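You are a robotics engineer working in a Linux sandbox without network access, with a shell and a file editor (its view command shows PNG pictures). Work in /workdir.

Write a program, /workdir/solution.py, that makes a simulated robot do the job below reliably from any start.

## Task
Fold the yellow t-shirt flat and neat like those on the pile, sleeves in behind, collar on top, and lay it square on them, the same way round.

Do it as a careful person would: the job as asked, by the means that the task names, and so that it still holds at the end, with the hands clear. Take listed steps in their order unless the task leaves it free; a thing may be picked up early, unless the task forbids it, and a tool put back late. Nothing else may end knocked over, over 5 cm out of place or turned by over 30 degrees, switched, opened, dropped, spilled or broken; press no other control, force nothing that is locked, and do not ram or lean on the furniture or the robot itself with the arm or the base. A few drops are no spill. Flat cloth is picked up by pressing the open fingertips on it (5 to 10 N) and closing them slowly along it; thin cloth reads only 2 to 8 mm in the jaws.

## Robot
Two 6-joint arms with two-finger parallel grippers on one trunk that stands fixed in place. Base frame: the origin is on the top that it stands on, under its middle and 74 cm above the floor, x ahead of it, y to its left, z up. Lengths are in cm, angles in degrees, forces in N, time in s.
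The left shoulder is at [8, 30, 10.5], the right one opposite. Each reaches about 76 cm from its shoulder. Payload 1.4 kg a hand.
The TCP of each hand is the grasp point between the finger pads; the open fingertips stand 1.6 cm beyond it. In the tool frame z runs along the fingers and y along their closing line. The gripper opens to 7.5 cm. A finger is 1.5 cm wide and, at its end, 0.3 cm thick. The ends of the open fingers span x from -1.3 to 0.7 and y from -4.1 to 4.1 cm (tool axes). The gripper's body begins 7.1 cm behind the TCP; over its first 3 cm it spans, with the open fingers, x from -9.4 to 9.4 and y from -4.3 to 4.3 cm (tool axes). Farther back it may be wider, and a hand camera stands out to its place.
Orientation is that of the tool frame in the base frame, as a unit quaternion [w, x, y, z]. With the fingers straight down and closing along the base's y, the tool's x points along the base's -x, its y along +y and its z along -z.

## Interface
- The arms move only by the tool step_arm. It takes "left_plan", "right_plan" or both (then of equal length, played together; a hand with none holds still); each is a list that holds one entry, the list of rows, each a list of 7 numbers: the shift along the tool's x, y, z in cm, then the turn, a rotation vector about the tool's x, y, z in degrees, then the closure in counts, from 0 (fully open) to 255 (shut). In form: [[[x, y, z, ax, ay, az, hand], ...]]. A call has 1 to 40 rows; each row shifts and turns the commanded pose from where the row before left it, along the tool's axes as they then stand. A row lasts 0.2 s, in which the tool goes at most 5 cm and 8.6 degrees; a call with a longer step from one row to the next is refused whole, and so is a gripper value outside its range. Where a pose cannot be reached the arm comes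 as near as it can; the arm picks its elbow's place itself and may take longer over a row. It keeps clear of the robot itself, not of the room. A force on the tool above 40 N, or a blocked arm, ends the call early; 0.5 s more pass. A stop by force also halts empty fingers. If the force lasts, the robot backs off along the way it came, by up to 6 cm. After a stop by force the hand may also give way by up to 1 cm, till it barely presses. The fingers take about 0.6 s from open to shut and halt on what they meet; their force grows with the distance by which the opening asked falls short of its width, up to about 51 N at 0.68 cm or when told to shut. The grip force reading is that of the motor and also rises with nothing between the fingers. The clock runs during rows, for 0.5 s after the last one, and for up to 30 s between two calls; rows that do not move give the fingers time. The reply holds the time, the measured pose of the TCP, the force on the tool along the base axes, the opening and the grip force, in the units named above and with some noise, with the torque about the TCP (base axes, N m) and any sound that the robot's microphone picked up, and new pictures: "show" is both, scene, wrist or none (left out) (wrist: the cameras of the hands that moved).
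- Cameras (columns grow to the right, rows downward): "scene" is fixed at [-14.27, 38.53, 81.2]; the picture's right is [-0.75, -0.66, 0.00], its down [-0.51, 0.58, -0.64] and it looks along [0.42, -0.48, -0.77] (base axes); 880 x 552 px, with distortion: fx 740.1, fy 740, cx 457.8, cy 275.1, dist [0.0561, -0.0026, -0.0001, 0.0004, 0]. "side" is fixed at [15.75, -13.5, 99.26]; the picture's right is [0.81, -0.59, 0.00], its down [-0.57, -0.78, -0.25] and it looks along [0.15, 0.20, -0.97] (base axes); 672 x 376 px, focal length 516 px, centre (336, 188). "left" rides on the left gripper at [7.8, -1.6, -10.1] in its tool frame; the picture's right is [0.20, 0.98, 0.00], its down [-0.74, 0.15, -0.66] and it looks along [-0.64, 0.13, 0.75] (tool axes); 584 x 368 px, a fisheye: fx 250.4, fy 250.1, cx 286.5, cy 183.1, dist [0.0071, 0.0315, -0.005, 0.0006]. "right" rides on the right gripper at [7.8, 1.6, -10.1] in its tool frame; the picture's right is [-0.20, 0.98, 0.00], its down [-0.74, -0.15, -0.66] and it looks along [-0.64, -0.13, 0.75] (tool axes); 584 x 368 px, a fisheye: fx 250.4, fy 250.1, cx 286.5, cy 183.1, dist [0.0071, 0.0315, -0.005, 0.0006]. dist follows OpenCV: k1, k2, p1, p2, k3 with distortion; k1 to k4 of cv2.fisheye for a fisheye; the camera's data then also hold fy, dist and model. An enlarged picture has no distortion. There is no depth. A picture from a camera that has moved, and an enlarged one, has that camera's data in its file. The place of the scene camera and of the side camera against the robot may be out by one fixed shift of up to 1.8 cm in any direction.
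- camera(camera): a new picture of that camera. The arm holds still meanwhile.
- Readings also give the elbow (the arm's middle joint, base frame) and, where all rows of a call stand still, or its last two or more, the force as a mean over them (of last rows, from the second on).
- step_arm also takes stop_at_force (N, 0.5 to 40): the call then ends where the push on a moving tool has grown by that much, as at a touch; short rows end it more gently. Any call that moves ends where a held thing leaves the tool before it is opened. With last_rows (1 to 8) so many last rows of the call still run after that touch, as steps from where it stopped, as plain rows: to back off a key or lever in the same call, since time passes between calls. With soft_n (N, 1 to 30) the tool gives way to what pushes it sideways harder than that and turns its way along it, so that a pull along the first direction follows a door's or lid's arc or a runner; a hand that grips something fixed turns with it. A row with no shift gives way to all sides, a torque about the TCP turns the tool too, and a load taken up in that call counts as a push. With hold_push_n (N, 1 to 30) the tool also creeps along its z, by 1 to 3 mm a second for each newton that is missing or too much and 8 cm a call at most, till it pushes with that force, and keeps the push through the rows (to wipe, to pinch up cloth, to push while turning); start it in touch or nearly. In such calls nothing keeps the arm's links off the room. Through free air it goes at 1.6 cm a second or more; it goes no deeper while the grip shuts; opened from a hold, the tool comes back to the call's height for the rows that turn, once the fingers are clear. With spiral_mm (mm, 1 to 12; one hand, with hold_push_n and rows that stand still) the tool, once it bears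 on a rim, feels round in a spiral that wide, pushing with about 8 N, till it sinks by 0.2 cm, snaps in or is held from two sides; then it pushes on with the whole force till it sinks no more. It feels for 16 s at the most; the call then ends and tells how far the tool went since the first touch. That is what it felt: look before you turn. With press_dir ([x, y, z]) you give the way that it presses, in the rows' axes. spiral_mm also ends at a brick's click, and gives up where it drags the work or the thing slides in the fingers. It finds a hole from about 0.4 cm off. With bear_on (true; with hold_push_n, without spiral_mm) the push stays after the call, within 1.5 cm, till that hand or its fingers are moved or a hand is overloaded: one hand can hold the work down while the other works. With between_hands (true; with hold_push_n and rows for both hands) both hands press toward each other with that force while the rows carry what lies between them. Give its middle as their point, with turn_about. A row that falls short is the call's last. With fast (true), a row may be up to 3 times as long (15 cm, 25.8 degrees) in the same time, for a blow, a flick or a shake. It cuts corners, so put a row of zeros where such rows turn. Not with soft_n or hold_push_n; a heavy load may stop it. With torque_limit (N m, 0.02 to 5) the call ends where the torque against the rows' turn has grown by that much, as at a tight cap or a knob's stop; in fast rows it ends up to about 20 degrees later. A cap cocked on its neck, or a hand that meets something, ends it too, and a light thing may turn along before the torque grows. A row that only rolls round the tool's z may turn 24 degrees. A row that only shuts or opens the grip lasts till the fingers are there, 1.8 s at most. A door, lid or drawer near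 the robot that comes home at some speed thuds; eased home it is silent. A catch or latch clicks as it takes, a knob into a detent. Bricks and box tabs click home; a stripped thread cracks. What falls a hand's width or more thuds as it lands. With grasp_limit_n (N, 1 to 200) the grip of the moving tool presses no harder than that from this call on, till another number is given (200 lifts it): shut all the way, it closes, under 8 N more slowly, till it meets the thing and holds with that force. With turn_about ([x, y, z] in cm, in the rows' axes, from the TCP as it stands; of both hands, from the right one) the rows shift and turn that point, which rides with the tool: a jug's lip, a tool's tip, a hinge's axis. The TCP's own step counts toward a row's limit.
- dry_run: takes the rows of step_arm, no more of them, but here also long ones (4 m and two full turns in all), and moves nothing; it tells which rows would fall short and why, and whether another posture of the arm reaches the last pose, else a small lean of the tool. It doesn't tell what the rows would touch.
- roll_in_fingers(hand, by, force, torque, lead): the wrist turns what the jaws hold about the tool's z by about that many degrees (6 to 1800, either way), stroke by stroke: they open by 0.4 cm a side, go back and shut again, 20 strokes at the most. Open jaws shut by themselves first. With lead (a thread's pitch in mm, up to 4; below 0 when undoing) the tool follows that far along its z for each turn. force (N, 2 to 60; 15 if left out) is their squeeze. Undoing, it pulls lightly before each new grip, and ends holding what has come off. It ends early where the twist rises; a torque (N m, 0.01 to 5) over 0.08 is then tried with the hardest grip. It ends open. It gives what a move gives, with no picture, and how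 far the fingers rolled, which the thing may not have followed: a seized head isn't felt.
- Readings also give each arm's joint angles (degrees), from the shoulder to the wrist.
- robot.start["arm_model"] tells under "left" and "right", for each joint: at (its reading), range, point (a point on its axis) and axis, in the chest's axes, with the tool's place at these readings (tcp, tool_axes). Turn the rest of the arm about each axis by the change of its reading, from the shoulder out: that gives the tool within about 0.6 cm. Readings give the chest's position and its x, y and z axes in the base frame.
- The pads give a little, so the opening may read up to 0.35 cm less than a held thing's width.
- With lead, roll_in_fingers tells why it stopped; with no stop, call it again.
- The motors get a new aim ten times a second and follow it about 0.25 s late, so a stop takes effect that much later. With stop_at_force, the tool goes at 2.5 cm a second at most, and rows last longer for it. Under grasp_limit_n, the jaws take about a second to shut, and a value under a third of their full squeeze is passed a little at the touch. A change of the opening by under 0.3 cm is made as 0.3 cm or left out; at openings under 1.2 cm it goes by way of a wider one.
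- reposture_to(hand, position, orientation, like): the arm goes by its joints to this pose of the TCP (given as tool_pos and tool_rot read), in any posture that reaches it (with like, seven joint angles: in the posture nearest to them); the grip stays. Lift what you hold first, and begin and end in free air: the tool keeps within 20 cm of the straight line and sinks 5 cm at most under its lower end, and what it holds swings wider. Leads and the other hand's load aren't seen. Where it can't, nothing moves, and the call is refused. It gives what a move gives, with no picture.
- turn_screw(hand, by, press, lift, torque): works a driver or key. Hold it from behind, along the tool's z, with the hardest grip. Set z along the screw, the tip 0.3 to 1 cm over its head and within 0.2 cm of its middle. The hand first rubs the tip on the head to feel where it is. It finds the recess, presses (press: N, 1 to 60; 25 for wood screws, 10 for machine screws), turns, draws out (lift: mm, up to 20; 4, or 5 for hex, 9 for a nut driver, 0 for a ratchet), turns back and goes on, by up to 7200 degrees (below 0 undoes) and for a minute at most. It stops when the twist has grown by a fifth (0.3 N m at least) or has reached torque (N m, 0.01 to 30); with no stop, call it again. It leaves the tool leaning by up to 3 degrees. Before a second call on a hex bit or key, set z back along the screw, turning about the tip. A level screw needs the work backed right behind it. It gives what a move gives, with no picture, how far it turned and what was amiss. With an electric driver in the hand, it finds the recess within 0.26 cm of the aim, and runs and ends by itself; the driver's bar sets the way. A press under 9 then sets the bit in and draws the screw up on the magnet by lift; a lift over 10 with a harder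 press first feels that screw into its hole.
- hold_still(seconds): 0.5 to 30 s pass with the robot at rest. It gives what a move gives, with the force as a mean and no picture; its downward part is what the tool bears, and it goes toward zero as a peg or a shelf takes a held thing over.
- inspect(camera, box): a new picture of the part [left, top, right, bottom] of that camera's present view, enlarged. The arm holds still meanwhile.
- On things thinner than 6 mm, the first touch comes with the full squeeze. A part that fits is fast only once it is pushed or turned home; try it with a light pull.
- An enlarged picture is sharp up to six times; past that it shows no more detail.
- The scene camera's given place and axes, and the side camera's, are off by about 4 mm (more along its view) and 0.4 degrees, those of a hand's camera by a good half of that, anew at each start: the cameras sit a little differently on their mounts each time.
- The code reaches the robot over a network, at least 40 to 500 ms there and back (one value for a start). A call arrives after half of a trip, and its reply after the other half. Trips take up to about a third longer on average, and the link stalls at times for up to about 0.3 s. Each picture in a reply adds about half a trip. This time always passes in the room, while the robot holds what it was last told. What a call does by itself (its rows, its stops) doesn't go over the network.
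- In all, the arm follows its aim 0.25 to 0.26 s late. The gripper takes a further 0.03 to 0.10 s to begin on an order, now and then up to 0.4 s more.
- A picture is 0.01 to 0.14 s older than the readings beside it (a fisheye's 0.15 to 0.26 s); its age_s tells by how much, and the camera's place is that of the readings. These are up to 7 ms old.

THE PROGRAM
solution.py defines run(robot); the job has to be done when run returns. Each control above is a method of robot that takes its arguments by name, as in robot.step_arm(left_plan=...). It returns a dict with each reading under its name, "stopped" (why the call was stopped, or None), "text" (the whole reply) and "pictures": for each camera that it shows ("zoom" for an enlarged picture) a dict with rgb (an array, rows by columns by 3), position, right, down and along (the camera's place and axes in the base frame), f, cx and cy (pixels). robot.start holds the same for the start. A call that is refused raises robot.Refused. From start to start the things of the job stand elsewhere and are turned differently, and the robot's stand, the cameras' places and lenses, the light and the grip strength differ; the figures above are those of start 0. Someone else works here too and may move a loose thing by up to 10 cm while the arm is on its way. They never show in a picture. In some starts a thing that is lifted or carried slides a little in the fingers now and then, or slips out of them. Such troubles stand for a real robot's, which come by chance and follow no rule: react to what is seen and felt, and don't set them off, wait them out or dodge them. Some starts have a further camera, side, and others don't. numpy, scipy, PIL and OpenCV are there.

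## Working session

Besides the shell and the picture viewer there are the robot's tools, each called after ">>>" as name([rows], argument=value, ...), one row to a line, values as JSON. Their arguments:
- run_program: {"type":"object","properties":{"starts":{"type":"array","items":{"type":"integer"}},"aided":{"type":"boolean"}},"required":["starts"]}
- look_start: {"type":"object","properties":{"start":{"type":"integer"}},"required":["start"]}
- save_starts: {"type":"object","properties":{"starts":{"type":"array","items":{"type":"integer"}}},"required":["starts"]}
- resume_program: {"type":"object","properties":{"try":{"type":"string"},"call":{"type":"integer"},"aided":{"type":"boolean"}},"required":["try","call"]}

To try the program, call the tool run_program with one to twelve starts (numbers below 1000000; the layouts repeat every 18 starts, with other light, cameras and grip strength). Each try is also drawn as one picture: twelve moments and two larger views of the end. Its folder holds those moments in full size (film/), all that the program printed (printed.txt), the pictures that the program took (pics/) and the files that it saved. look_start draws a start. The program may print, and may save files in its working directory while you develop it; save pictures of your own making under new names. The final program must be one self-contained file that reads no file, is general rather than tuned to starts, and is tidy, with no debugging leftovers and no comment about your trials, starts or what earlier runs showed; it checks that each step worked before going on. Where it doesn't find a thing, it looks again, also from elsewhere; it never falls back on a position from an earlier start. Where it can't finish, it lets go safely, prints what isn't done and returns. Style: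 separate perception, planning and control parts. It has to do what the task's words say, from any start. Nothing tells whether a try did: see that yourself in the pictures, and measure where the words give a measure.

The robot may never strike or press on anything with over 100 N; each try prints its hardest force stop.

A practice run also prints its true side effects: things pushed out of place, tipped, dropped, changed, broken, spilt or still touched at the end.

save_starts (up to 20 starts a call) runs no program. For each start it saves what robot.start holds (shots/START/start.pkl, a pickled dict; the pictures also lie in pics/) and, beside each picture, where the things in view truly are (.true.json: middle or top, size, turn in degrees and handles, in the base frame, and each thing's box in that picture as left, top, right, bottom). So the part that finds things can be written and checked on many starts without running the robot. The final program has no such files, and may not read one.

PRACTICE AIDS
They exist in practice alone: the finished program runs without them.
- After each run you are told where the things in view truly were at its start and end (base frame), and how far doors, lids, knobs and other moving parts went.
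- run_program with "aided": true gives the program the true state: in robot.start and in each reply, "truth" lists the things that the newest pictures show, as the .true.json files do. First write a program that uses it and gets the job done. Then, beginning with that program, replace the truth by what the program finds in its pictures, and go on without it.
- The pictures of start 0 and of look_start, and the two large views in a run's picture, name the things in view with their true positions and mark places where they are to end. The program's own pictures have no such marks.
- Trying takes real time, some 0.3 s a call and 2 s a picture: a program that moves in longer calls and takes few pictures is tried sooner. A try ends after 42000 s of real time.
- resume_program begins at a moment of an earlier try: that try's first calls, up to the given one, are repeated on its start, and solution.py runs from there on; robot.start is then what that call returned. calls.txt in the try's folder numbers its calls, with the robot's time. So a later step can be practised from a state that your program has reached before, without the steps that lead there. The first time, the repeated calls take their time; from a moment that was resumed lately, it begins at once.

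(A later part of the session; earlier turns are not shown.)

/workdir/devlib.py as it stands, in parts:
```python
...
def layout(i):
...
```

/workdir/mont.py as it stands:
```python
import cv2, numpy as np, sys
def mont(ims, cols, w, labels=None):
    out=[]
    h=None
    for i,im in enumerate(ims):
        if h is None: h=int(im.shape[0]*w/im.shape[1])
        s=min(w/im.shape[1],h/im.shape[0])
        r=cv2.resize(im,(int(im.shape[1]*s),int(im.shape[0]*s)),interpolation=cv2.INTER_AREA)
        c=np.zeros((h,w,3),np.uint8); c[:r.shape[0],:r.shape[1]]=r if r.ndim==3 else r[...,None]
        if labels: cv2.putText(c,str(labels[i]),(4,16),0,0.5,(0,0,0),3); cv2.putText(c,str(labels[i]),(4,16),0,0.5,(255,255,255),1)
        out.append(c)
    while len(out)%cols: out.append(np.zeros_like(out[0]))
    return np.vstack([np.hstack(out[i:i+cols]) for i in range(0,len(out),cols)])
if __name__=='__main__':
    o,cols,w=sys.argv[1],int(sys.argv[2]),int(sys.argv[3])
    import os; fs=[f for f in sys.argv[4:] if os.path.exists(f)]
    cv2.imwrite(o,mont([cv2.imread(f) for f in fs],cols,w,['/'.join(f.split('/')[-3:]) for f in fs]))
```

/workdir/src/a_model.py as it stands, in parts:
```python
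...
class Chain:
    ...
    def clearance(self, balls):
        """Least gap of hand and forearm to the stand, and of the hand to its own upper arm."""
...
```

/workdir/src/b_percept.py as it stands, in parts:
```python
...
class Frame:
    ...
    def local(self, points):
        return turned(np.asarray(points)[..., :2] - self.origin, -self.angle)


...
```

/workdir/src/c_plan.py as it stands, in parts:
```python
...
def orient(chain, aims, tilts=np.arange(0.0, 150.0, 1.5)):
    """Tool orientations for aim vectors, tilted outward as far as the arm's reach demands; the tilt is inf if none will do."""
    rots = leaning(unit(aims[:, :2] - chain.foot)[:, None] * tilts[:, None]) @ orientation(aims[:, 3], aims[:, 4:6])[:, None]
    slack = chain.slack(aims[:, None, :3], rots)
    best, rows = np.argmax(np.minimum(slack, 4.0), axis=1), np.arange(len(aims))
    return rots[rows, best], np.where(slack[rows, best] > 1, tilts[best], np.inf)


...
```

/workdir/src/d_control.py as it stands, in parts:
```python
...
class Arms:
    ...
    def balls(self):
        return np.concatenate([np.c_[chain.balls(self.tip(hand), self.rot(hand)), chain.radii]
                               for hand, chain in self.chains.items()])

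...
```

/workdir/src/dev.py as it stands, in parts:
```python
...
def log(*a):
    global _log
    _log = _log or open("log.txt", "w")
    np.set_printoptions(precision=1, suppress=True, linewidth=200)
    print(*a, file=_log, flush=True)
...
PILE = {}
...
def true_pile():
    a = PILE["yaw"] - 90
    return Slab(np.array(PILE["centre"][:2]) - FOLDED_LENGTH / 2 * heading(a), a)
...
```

View /workdir/tmp/a.jpg

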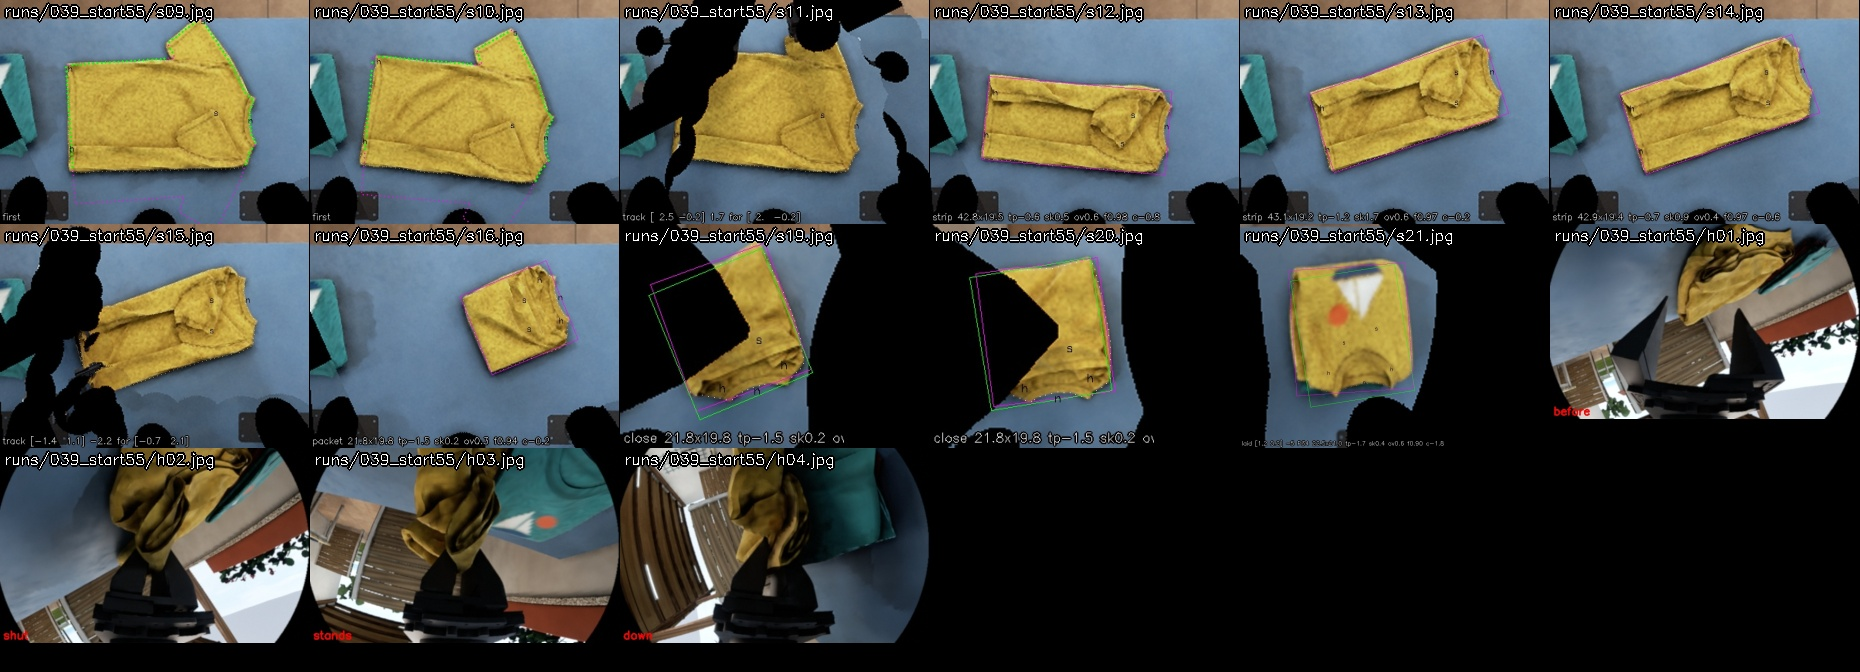

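```bash
cd /workdir && python - <<'E'
import cv2,numpy as np
rows=[]
for s,n in ((55,21),(61,19)):
    f=cv2.imread(f'runs/039_start{s}/film.png'); a=cv2.resize(f[-400:,:],(1280,400)); b=cv2.resize(cv2.imread(f'runs/039_start{s}/s{n}.jpg'),(400,400))
    rows.append(np.hstack([a,b]))
hs=np.hstack([cv2.resize(cv2.imread(f'runs/039_start61/h0{i}.jpg'),(420,265)) for i in (1,2,3,4)])
cv2.imwrite('tmp/a.jpg',np.vstack(rows+[hs]))
E
cat shots/1/pics/*side.true.json | head -c 2500
```

```text
{"time_s": 0.0, "things": [{"name": "yellow t-shirt", "centre": [21.8, 1.8, 3.6], "corners": [[11.0, -1.4, 0.2], [28.6, -8.4, 0.2], [29.1, 6.3, 1.1], [19.6, 11.7, 0.3]], "top_z": 10.9, "own_corners": [[22.5, 2.5, 2.4], [22.0, 3.2, 0.1], [19.4, -2.4, 0.1], [20.8, 11.9, 0.1]], "lies_open": 0.18, "neck": [15.1, 3.9, 0.5], "box": [292, 135, 401, 243]}, {"name": "folded teal t-shirt", "centre": [29.3, 37.1, 3.1], "size": [18.9, 22.9, 2.1], "yaw": 97.0, "tilt": 0, "foot_top_z": [2.1, 4.2], "box": [155, 64, 216, 175]}, {"name": "folded red t-shirt", "centre": [29.1, 37.5, 1.0], "size": [18.9, 22.9, 2.1], "yaw": 94.0, "tilt": 0, "foot_top_z": [-0.2, 2.2], "box": [181, 72, 217, 175]}]}
```

View /workdir/tmp/a.jpg

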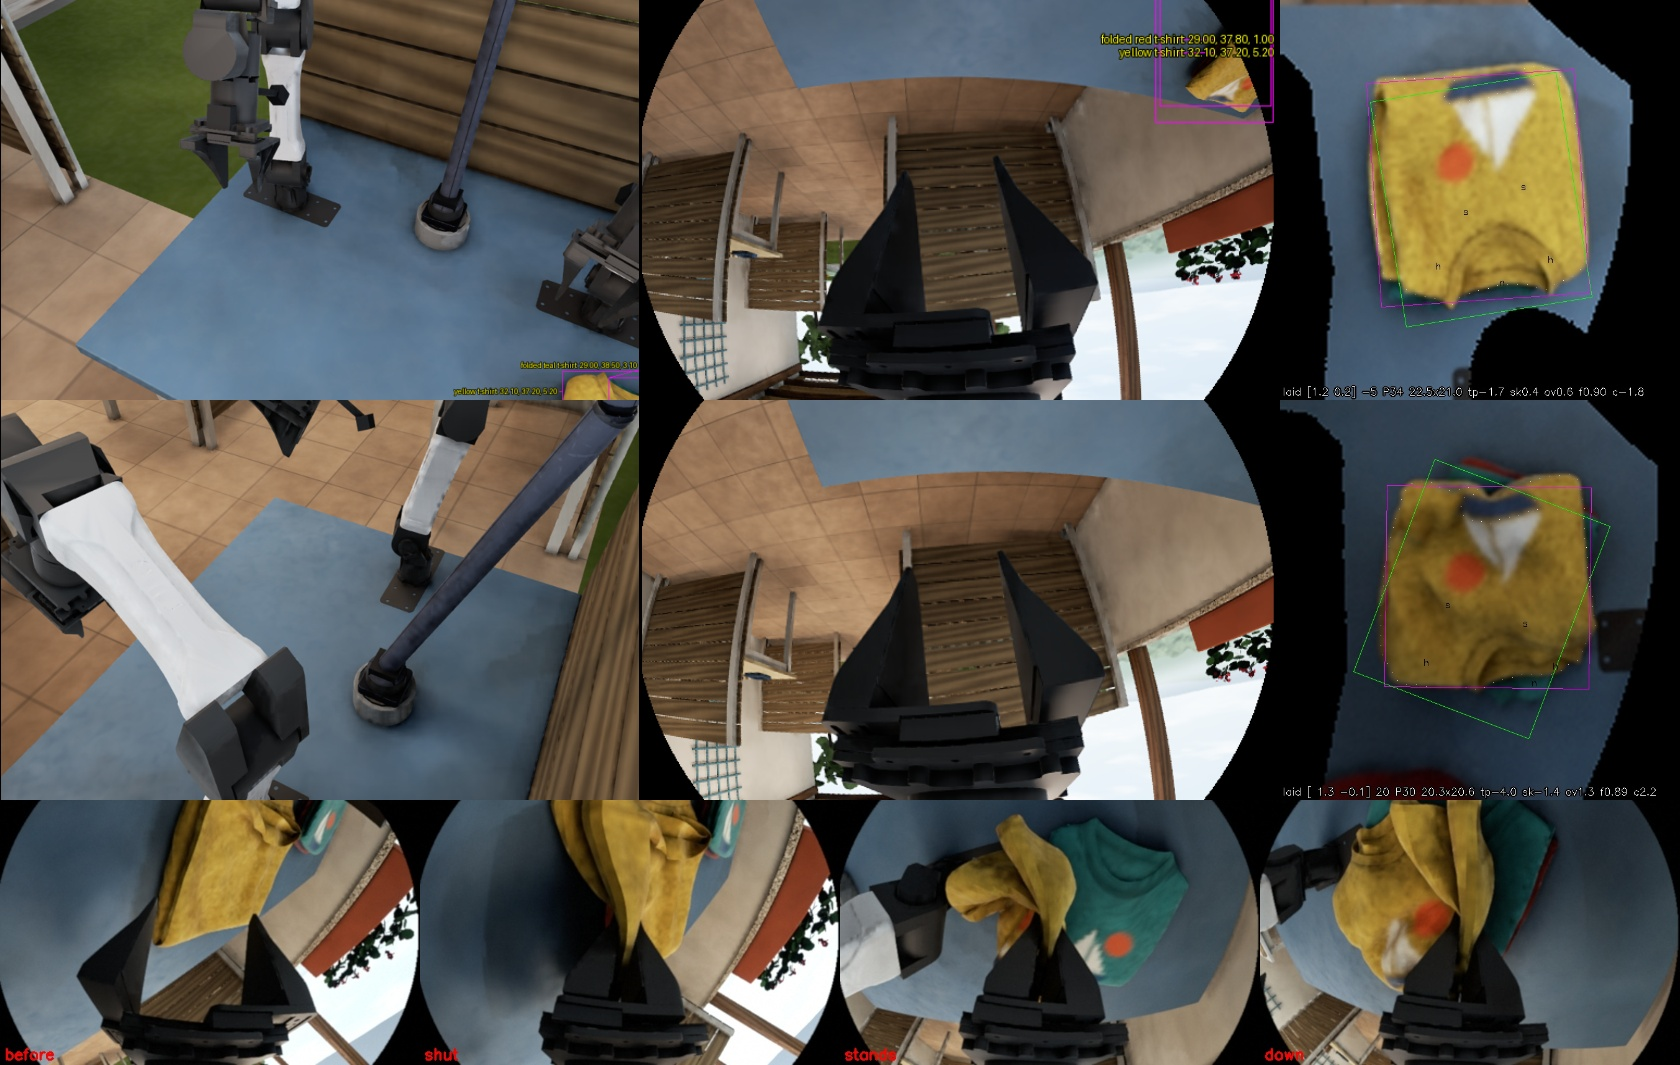

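```bash
cd /workdir && python mont.py tmp/a.jpg 7 270 $(for s in 54 56 67; do grep "== s" runs/039_start$s/log.txt | grep -v pile | cut -c4-6 | sed "s#^#runs/039_start$s/#; s#\$#.jpg#"; done); for s in 54 55 56 61 63 67; do grep "== s" runs/039_start$s/log.txt | grep -v pile | awk '{printf "%s:%s(%s %s %s) ", $2,$3,$4,$5,$6}' | cut -c1-420; echo; done
```

```text
s03:corner(None A262 P0) s04:corner(None A406 P3) s05:corner(None A463 P43) s06:corner(31 A659 P0) s07:side(45 A896 P0) s08:corner(32 A847 P26) s09:corner(None A575 P0) s10:corner(None A462 P0) s11:corner(None A467 P0) s12:corner(32 A779 P0) s13:side(34 A1175 P0) s14:side(38 A1023 P1) s15:shoulder(37 A1120 P0) 

s03:corner(None A258 P0) s04:corner(None A410 P0) s05:corner(None A447 P0) s06:side(50 A980 P4) s07:side(41 A1102 P0) s08:fold(54 A1169 P29) s09:first([]  ) s10:first([]  ) s11:track([ 2.5 -0.2]) s12:strip([]  ) s13:strip([]  ) s14:strip([]  ) s15:track([-1.4 1.1] -2.2) s16:packet([]  ) s19:close([]  ) s20:close([]  ) s21:laid([1.2 0.2] -5) 

s03:corner(None A252 P0) s04:corner(None A394 P0) s05:corner(None A480 P0) s06:side(44 A1102 P7) s07:corner(None A1146 P0) s08:side(41 A826 P0) s09:side(37 A1034 P16) s10:side(41 A928 P0) s11:fold(56 A1197 P13) s12:fold(53 A1164 P0) s13:fold(56 A1145 P32) s14:shoulder(52 A1150 P0) s15:side(30 A946 P42) 

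s03:corner(None A259 P0) s04:corner(None A346 P0) s05:corner(None A491 P0) s06:side(47 A972 P0) s07:fold(49 A1167 P16) s08:first([]  ) s09:first([]  ) s10:track([ 0.9 -0.6]) s11:strip([]  ) s12:strip([]  ) s13:track([-0.6 -0.9] 1.5) s14:packet([]  ) s17:close([]  ) s18:close([]  ) s19:laid([ 1.3 -0.1]) 

s04:corner(None A251 P0) s05:corner(None A398 P0) s06:corner(None A492 P0) s07:corner(None A395 P0) s08:corner(None A626 P0) s09:side(37 A882 P0) s10:fold(52 A1165 P33) s11:first([]  ) s12:fold(49 A1189 P0) s13:fold(50 A1177 P38) s14:first([]  ) s15:first([]  ) s16:first([]  ) s17:first([]  ) s18:first([]  ) s19:first([]  ) s20:first([]  ) s21:first([]  ) s22:track([ 2. -0.2]) s23:strip([]  ) s24:corner(None A788 P0)

s03:corner(None A262 P0) s04:corner(None A377 P0) s05:corner(None A440 P0) s06:corner(None A621 P0) s07:corner(None A846 P0) s08:side(46 A1116 P42) s09:side(41 A1074 P0) s10:fold(48 A1080 P10) s11:side(40 A1045 P7) s12:fold(46 A1056 P0) s13:fold(54 A1206 P32) s14:first([]  ) s15:first([]  ) s16:side(42 A1202 P0) s17:side(42 A1201 P0) s18:side(33 A1071 P14) 
```

View /workdir/tmp/a.jpg

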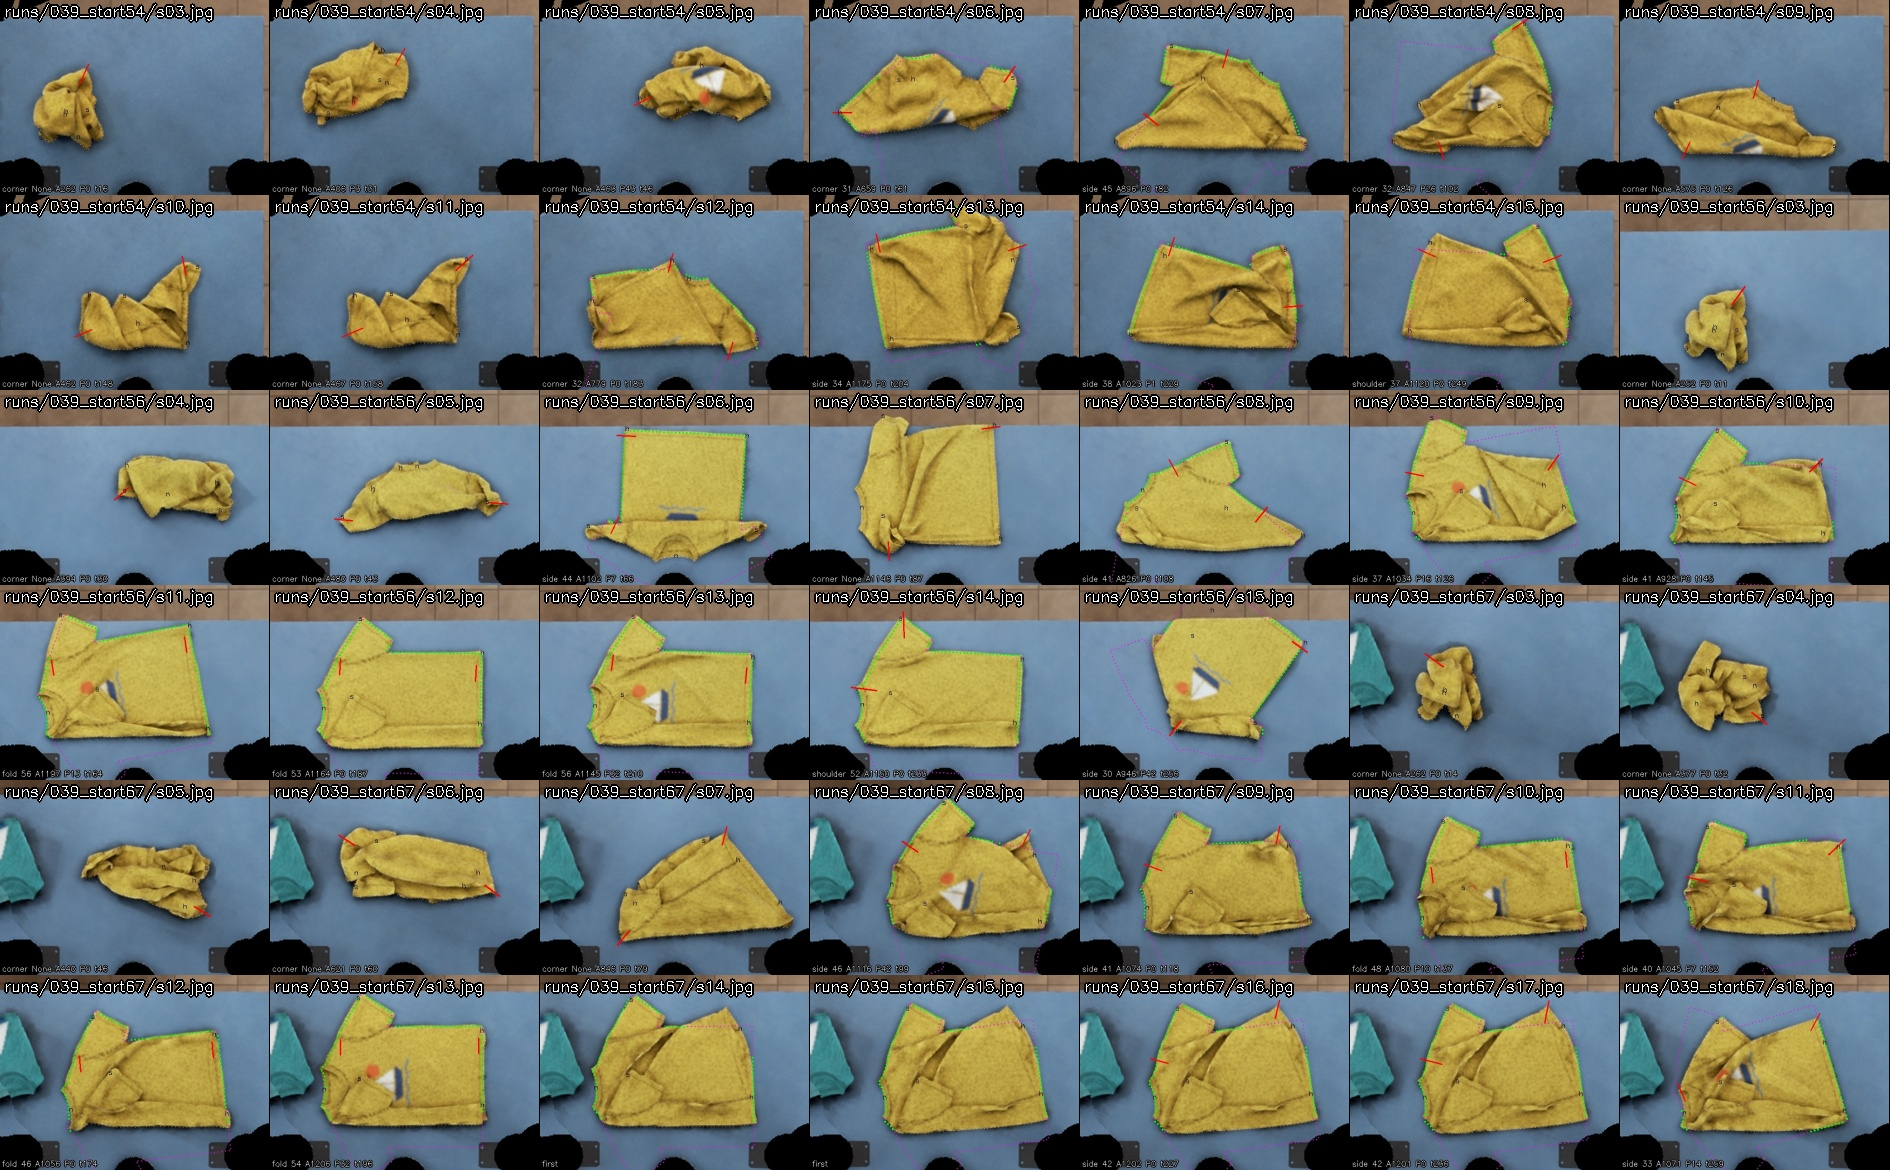

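```bash
cd /workdir && grep -h -B4 -A2 "near the robot" runs/039_start56/log.txt | grep -E "aim|^t=" | cut -c1-130; grep -c "near the robot" runs/03*/log.txt | grep -v ":0"; sed -n '/STEP open_up 196.3/,/STEP fold_far_side 217/p' runs/039_start67/log.txt | cut -c1-170;  sed -n '/STEP open_up 227.4/,/STEP open_up 235/p' runs/039_start67/log.txt | cut -c1-170; python - <<'E'
exec(open('/workdir/devlib.py').read())
pile,site,P=layout(2)
def cl(h,*v):
    a=np.array([[*v,0,0,0]],float); c=P.chains[h]; r=orient(c,a)[0]; b=c.balls(a[:,:3],r); return c.clearance(b).round(1)
print(cl('right',15.5,-24.5,1.5,-15),cl('right',14.7,-24.5,2.1,-15),cl('right',13.9,-24.5,3.7,-15))
E
```

```text
t=182.3 rows 24 sim 5.9 real 110 
    left aim [ 12.2  19.6   1.5 -90.  -30.    0.    0. ] err [ 0.7 -0.6 -0.3] w 0.36 F [-2.4, -0.5, -0.1]
    right aim [ 12.2 -19.6   1.5  90.  -30.    0.    0. ] err [ 0.5  0.4 -0.3] w 0.36 F [-1.0, 1.1, 0.9]
t=183.7 rows 12 sim 1.4 real 32 stopped in row 3 (left hand): the arm was blocked (arm near the robot's body); the commanded pose 
    left aim [ 31.   42.   14.  -10.    0.    0.    4.5] err [-19.  -22.4 -12.1] w 3.46 F [-1.0, 0.1, 1.7]
    right aim [ 31.  -42.   14.   10.    0.    0.    4.5] err [-19.1  22.5 -12.1] w 3.48 F [-0.8, -0.9, 1.3]
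t=187.4 rows 12 sim 3.7 real 24  stops so far: 1
    left aim [ 31.   42.   14.  -10.    0.    0.    4.5] err [ 0.1 -0.3 -0.5] w 4.46 F [-2.6, -1.3, -2.0]
t=205.6 rows 24 sim 5.8 real 122  stops so far: 1
    left aim [ 12.2  19.8   1.5 -90.  -30.    0.    0. ] err [ 1.  -0.8 -0.5] w 0.4 F [-2.2, 0.2, 0.8]
    right aim [ 12.2 -19.8   1.5  90.  -30.    0.    0. ] err [ 0.8  0.7 -0.4] w 0.36 F [-0.3, 2.1, -0.1]
t=207.0 rows 12 sim 1.4 real 26 stopped in row 3 (left hand): the arm was blocked (arm near the robot's body); the commanded pose 
    left aim [ 31.   42.   14.  -10.    0.    0.    4.5] err [-18.7 -22.6 -12.4] w 3.46 F [-0.8, 0.2, 1.7]
    right aim [ 31.  -42.   14.   10.    0.    0.    4.5] err [-19.1  22.5 -12.2] w 3.48 F [-0.9, 0.6, 1.8]
t=210.3 rows 12 sim 3.3 real 23  stops so far: 2
    left aim [ 31.   42.   14.  -10.    0.    0.    4.5] err [-0.  -0.3 -0.5] w 4.46 F [-1.8, 0.2, -2.1]
t=228.5 rows 24 sim 5.8 real 85  stops so far: 2
    left aim [ 12.2  19.5   1.5 -90.  -30.    0.    0. ] err [ 1.1 -0.5 -0.7] w 0.36 F [-2.1, 0.3, 0.9]
    right aim [ 12.2 -19.5   1.5  90.  -30.    0.    0. ] err [ 1.   0.3 -0.4] w 0.4 F [-0.2, 1.3, 0.2]
t=229.8 rows 12 sim 1.3 real 24 stopped in row 3 (right hand): the arm was blocked (arm near the robot's body); the commanded pose
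    left aim [ 31.   42.   14.  -10.    0.    0.    4.5] err [-19.  -22.8 -12.5] w 3.52 F [-0.1, -0.4, 1.4]
    right aim [ 31.  -42.   14.   10.    0.    0.    4.5] err [-19.1  22.6 -12.2] w 3.52 F [-0.9, -0.2, 1.8]
t=233.0 rows 12 sim 3.2 real 22  stops so far: 3
    left aim [ 31.   42.   14.  -10.    0.    0.    4.5] err [ 0.5 -0.1  0.2] w 4.46 F [-2.6, 0.6, -1.0]
runs/039_start56/log.txt:6
runs/039_start63/log.txt:2
STEP open_up 196.3
      picture 31 side t=None
      picture 32 scene t=None
== s13 fold 54 A1206 P32 t196 [(array([34.8, 17.2]), 1, 4.2), (array([ 35.2, -19.9]), 1, 4.2)]
t=199.6 rows 7 sim 3.3 real 2 
    left aim [ 34.8  17.2   2.5 -89.4   0.   -0.    4.2] err [-1.   0.3  0.4] w 4.16 F [0.3, -0.3, 0.9]
    right aim [ 35.2 -19.9   2.5  90.6  -0.    0.    4.2] err [-0.7 -0.   0.6] w 4.15 F [-0.2, 0.6, 0.5]
t=206.8 rows 7 sim 7.2 real 150 
    left aim [ 34.8  17.2   3.  -89.4   0.   -0.    0. ] err [-0.3  0.1 -1. ] w 0.38 F [-0.8, -0.9, -1.0]
    right aim [ 35.2 -19.9   3.   90.6  -0.    0.    0. ] err [ 0.1  0.  -0.7] w 0.25 F [0.2, -0.3, -0.4]
      truth [[20.1, -20.9, 0.6], [38.3, -21.0, 0.4], [46.7, 14.1, 0.6], [27.9, 11.8, 1.5]] neck [25.3, 21.5, 0.2] open 0.75 top 3.4
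t=209.0 rows 7 sim 2.2 real 46 
    left aim [ 33.  18.  41. -90.   0.   0.   0.] err [-0.1 -0.5  0.1] w 0.37 F [0.3, 0.2, -1.7]
    right aim [ 33.  -22.1  41.   90.    0.    0.    0. ] err [-0.4  0.8  0.1] w 0.25 F [0.0, 2.2, 2.8]
      truth [[33.7, -16.4, 15.1], [33.5, -20.3, 34.2], [36.0, 12.3, 30.5], [24.4, 12.3, 9.2]] neck [31.9, 21.1, 31.7] open 0.21 top 42.9
t=214.8 rows 24 sim 5.8 real 108 
    left aim [ 15.5  18.    1.5 -90.  -15.    0.    0. ] err [ 0.7 -0.6  0.3] w 0.37 F [-0.1, -1.3, 0.3]
    right aim [ 15.5 -22.1   1.5  90.  -15.    0.    0. ] err [0.8 0.7 0.4] w 0.24 F [-0.5, 2.0, 1.0]
      truth [[40.2, -17.6, 0.2], [21.9, -21.3, 0.6], [27.5, 12.5, 1.3], [47.6, 11.8, 0.1]] neck [24.1, 21.1, 0.2] open 0.76 top 3.0
t=217.9 rows 11 sim 3.1 real 34 
    left aim [ 31.   42.   14.  -10.    0.    0.    4.5] err [-0.4 -0.1  0. ] w 4.52 F [-2.0, -0.6, -1.1]
    right aim [ 31.  -42.   14.   10.    0.    0.    4.5] err [ 0.  -0.   0.2] w 4.48 F [-3.3, -0.2, -2.0]
      truth [[39.7, -17.5, 0.2], [21.4, -20.5, 0.4], [27.5, 12.6, 1.2], [47.5, 11.8, 0.1]] neck [24.0, 21.2, 0.2] open 0.79 top 2.8
STEP fold_far_side 217.9
STEP open_up 227.4
      picture 37 side t=None
      picture 38 scene t=None
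== s16 side 42 A1202 P0 t227 [(array([31.1, 14.9]), 76, np.float64(5.0)), (array([ 44.9, -16.8]), 168, np.float64(5.0))]
t=231.7 rows 6 sim 4.3 real 2 
    left aim [ 31.1  14.9   2.5 -14.4   0.   -0.    5. ] err [-0.2  0.   0.5] w 5.11 F [0.1, -0.1, 0.3]
    right aim [ 44.9 -16.8   2.5  77.9   1.6   7.3   5. ] err [-0.2  0.3  1. ] w 4.84 F [0.7, -0.2, 0.7]
t=233.2 rows 7 sim 1.5 real 14 stopped in row 3 (right hand): the force on the tool passed its limit at 40 N (the readings are from after the stop); the commanded pose is
    left aim [ 31.1  14.9   3.  -14.4   0.   -0.    0. ] err [-0.5  0.1 -2.9] w 5.11 F [0.4, -0.5, 2.3]
    right aim [ 44.9 -16.8   3.   77.9   1.6   7.3   0. ] err [-0.4  0.3 -2.5] w 4.84 F [0.3, 0.6, 3.2]
TROUBLE stopped in row 3 (right hand): the force on the tool passed its limit at 40 N (the readings are from after the stop); the commanded pose is now the measured one
t=235.7 rows 8 sim 2.5 real 37  stops so far: 1, the hardest at 40 N
    left aim [ 31.   42.   14.  -10.    0.    0.    4.5] err [-0.1 -0.1 -0.6] w 4.51 F [0.9, 0.5, -1.6]
    right aim [ 31.  -42.   14.   10.    0.    0.    4.5] err [ 0.3 -0.3 -0.2] w 4.54 F [1.7, -0.9, 0.9]
      truth [[40.5, -21.0, 0.2], [22.3, -25.7, 0.4], [25.8, 7.4, 1.2], [45.3, 10.0, 0.2]] neck [21.4, 16.3, 0.2] open 0.79 top 2.6
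STEP open_up 235.7
[1.6] [0.8] [0.1]
```

```bash
cd /workdir && cat > turn.py <<'E'
"""turn.py RUNDIR...: hand and shirt in the true pile frame during the turnover"""
exec(open('/workdir/devlib.py').read())
import re
for d in sys.argv[1:]:
    on=False; print('--',d); t=None
    for l in open(d+'/log.txt'):
        m=re.search(r'truth pile (\[.*?\]) (\S+)',l)
        if m:
            PILE.update(centre=eval(m[1]),yaw=float(m[2]))
            if on: print('      pile moved',t.local(true_pile().origin),true_pile().angle-t.angle)
        m=re.search(r'truth (\[\[.*\]\]) neck (\[.*?\]) open \S+ top (\S+)',l)
        if m: last=np.array(eval(m[1])+[eval(m[2])]),m[3]
        if 'NOTE turnover' in l or 'NOTE z0' in l or re.match('== s.. pile \[',l) or ('laid' in l and 'slab' in l): print(l.strip())
        if 'NOTE packet' in l: on=True; m=True; t=true_pile()
        if l.startswith('STEP') and 'square' not in l: on=False
        if on and m: print('      cloth',t.local(last[0]).round(1).tolist(),last[1])
        m=re.search(r'(left|right) aim \[(.*?)\] err \[(.*?)\] w (\S+) F (.*)',l)
        if on and m:
            a=np.array(m[2].split(),float); p=a[:3]+np.array(m[3].split(),float); print('   tip',t.local(p),p[2].round(1),'err',m[3],'w',m[4],m[5])
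E
python turn.py runs/039_start55 runs/039_start61 2>/dev/null
```

```text
-- runs/039_start55
== s02 pile [-0.2  0.8] 1.9 []
== s18 pile [-0.1  0.8] 2.1 []
NOTE turnover (1, 40, 30, np.float64(0.0))
      cloth [[3.6, -16.3], [3.9, -27.0], [11.2, -17.8], [9.2, -24.4], [1.4, -21.4]] 4.3
   tip [  8.1 -30.3] 4.5 err 0.1 0.1 0.7 w 7.49 [-0.9, 2.3, -0.5]
   tip [  8.1 -30.4] 3.7 err 0.1 0.  0.5 w 7.49 [-1.9, 4.0, 0.0]
   tip [  8.  -30.3] 3.3 err 0.  0.1 0.7 w 7.49 [-2.7, 4.3, 0.1]
   tip [  8.  -30.3] 3.3 err 0.  0.1 1.3 w 7.49 [-0.8, 3.5, 2.9]
   tip [  8.1 -30.4] 3.3 err  0.1 -0.   1.9 w 7.47 [-1.4, 3.1, 5.2]
NOTE z0 1.0854902793929513
   tip [ 13.2 -23.7] 2.5 err -0.1  0.6  0.5 w 0.77 [-1.5, 3.5, 0.7]
      cloth [[4.6, -15.0], [6.1, -24.1], [12.3, -15.8], [10.8, -22.6], [3.0, -20.3]] 6.0
      cloth [[4.6, -15.0], [6.1, -24.1], [12.2, -15.8], [10.8, -22.6], [3.0, -20.3]] 6.0
   tip [ 12.6 -11.3] 10.2 err -0.   0.8 -0.1 w 0.75 [1.8, -1.0, 0.9]
      cloth [[4.4, -13.8], [5.7, -12.1], [12.3, -14.1], [10.4, -12.4], [2.9, -13.3]] 15.0
      cloth [[4.4, -13.8], [5.7, -12.4], [12.3, -14.2], [10.5, -12.7], [2.8, -13.6]] 15.0
   tip [11.8  5. ] 5.6 err -0.1 -0.3 -0.2 w 0.74 [0.4, -3.7, 0.7]
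      pile moved [-0.1  1.3] 0.0
      cloth [[4.5, -5.3], [5.1, 5.7], [12.0, -3.5], [10.3, 2.6], [2.8, -0.1]] 10.5
   tip [ 6.5 13.4] 13.0 err  0.2 -0.6 -0.  w 2.99 [-0.8, -0.9, -1.1]
      pile moved [-0.1  1.4] 0.0
      cloth [[4.5, -5.3], [5.1, 6.0], [12.0, -3.5], [10.3, 2.6], [2.8, -0.1]] 8.5
   tip [21.3  9.5] 25.8 err  0.2 -0.  -0.2 w 0.0 [-0.5, -0.6, -1.7]
slab [19.  37.5] 363.9 laid [1.2 0.2] -5 P34 22.5x21.0 tp-1.7 sk0.4 ov0.6 f0.90 c-1.8
   tip [ 10.8 -15.4] 28.4 err  0.5 -0.3  0.4 w 4.54 [1.4, -0.2, 2.1]
   tip [  5.3 -58.7] 27.9 err  0.3  0.1 -0.1 w 4.46 [-1.2, 0.9, -0.9]
-- runs/039_start61
== s02 pile [-0.4  1.2] 4.0 []
== s16 pile [-0.4  1.3] 4.1 []
NOTE turnover (1, 45, -10, np.float64(16.5))
      cloth [[20.3, -13.4], [20.7, -23.8], [26.1, -14.7], [27.7, -22.5], [18.6, -16.6]] 3.9
   tip [ 31.6 -27.8] 4.2 err -0.  -0.   0.1 w 7.5 [-2.5, 3.2, 0.0]
   tip [ 31.5 -27.7] 3.7 err -0.1  0.1  0.2 w 7.5 [-1.9, 2.7, -0.3]
   tip [ 31.6 -27.9] 2.9 err -0.  -0.1 -0.  w 7.5 [-1.7, 1.4, 0.2]
   tip [ 31.6 -27.9] 2.8 err  0.  -0.1  0.5 w 7.48 [-1.6, 0.9, 2.9]
   tip [ 31.7 -27.8] 2.7 err  0.1 -0.1  1.  w 7.48 [-0.9, -0.7, 6.7]
   tip [ 31.7 -28. ] 2.7 err  0.  -0.2  1.6 w 7.47 [-0.2, -2.7, 9.1]
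NOTE z0 0.2134666716551064
   tip [ 29.4 -21.3] 2.1 err 0.1 0.3 0.1 w 0.76 [-0.6, 2.9, -0.3]
      cloth [[20.2, -12.7], [21.4, -22.8], [26.1, -13.4], [27.9, -20.2], [18.7, -16.1]] 5.9
      cloth [[20.2, -12.7], [21.4, -22.8], [26.1, -13.4], [27.9, -20.3], [18.7, -16.1]] 5.9
   tip [ 8.9 -7.6] 10.3 err  0.6  0.1 -0.  w 0.73 [0.5, -0.4, 0.2]
      cloth [[13.5, -12.4], [3.6, -11.6], [12.9, -11.2], [7.2, -7.9], [13.9, -15.0]] 15.1
      cloth [[13.5, -12.4], [3.5, -11.4], [12.9, -11.1], [7.2, -7.7], [13.9, -15.0]] 15.1
   tip [10.3  4.8] 6.1 err -0.4 -0.6  0.3 w 0.73 [-0.8, -4.0, 0.3]
      cloth [[8.0, -8.2], [2.8, 2.7], [10.5, -3.6], [8.8, 4.2], [6.1, -7.8]] 10.5
   tip [11.4 14.3] 12.9 err -0.1 -0.2 -0.1 w 2.98 [1.7, 3.1, 2.1]
      cloth [[7.9, -8.3], [2.8, 3.7], [10.5, -3.7], [9.0, 4.1], [5.5, -7.1]] 9.0
   tip [23.8  4.3] 28.8 err -0.3 -0.2  0.2 w 0.0 [1.4, 0.4, 3.0]
slab [ 5.2 51.4] 359.3 laid [ 1.3 -0.1] 20 P30 20.3x20.6 tp-4.0 sk-1.4 ov1.3 f0.89 c2.2
   tip [ 38.1 -18.8] 28.0 err 0.2 0.2 0.  w 4.46 [-1.4, 1.1, -2.8]
   tip [ 56.6 -59.4] 27.3 err -0.2 -0.4 -0.7 w 4.49 [-0.8, -0.6, -2.0]
```

```bash
cd /workdir && for d in 032_start47 035_start47 036_start47 038_start47 039_start55 039_start61; do echo $d; grep -E "STEP|open .* top" runs/$d/log.txt | awk '/STEP/{printf "| %s %s ",last,$2; next}{last=$NF} END{print last}' | tail -c 330; done; ls runs/039_start55/pics | grep left.png | tail -9; python - <<'E'
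import cv2,numpy as np,glob
ims=[]
for s in (55,61):
    fs=sorted(glob.glob(f'/workdir/runs/039_start{s}/pics/*_left.png'))
    ims.append(np.hstack([cv2.resize(cv2.imread(f)[:260,120:480],None,fx=1.7,fy=1.7,interpolation=cv2.INTER_CUBIC) for f in (fs[-6],fs[-5],fs[-1])]))
cv2.imwrite('/workdir/tmp/a.jpg',np.vstack(ims))
E
```

```text
032_start47
| 2.2 fold_far_side | 2.1 fold_far_side | 3.7 fold_hem | 3.9 fold_hem | 4.7 check_pile | 4.7 carry | 8.3 square_up | 8.1 square_up 8.1
035_start47
| 4.7 e3 11.1
036_start47
| 4.7 e4 7.5
038_start47
| 4.7 e6 8.3
039_start55
| 10.9 survey | 10.9 open_up | 5.9 open_up | 4.9 open_up | 2.7 open_up | 3.2 open_up | 3.2 open_up | 2.4 fold_far_side | 2.3 fold_far_side | 3.0 fold_hem | 3.0 fold_hem | 3.0 fold_hem | 4.5 check_packet | 4.5 carry | 4.3 carry | 4.3 carry | 8.5 square_up 8.5
039_start61
| 10.9 survey | 10.9 open_up | 6.5 open_up | 4.9 open_up | 3.0 open_up | 3.1 open_up | 2.4 fold_far_side | 2.4 fold_far_side | 2.7 fold_hem | 2.5 fold_hem | 4.0 check_packet | 4.0 carry | 4.0 carry | 3.9 carry | 9.0 square_up 9.0
117_left.png
119_left.png
129_left.png
135_left.png
138_left.png
145_left.png
148_left.png
150_left.png
153_left.png
```

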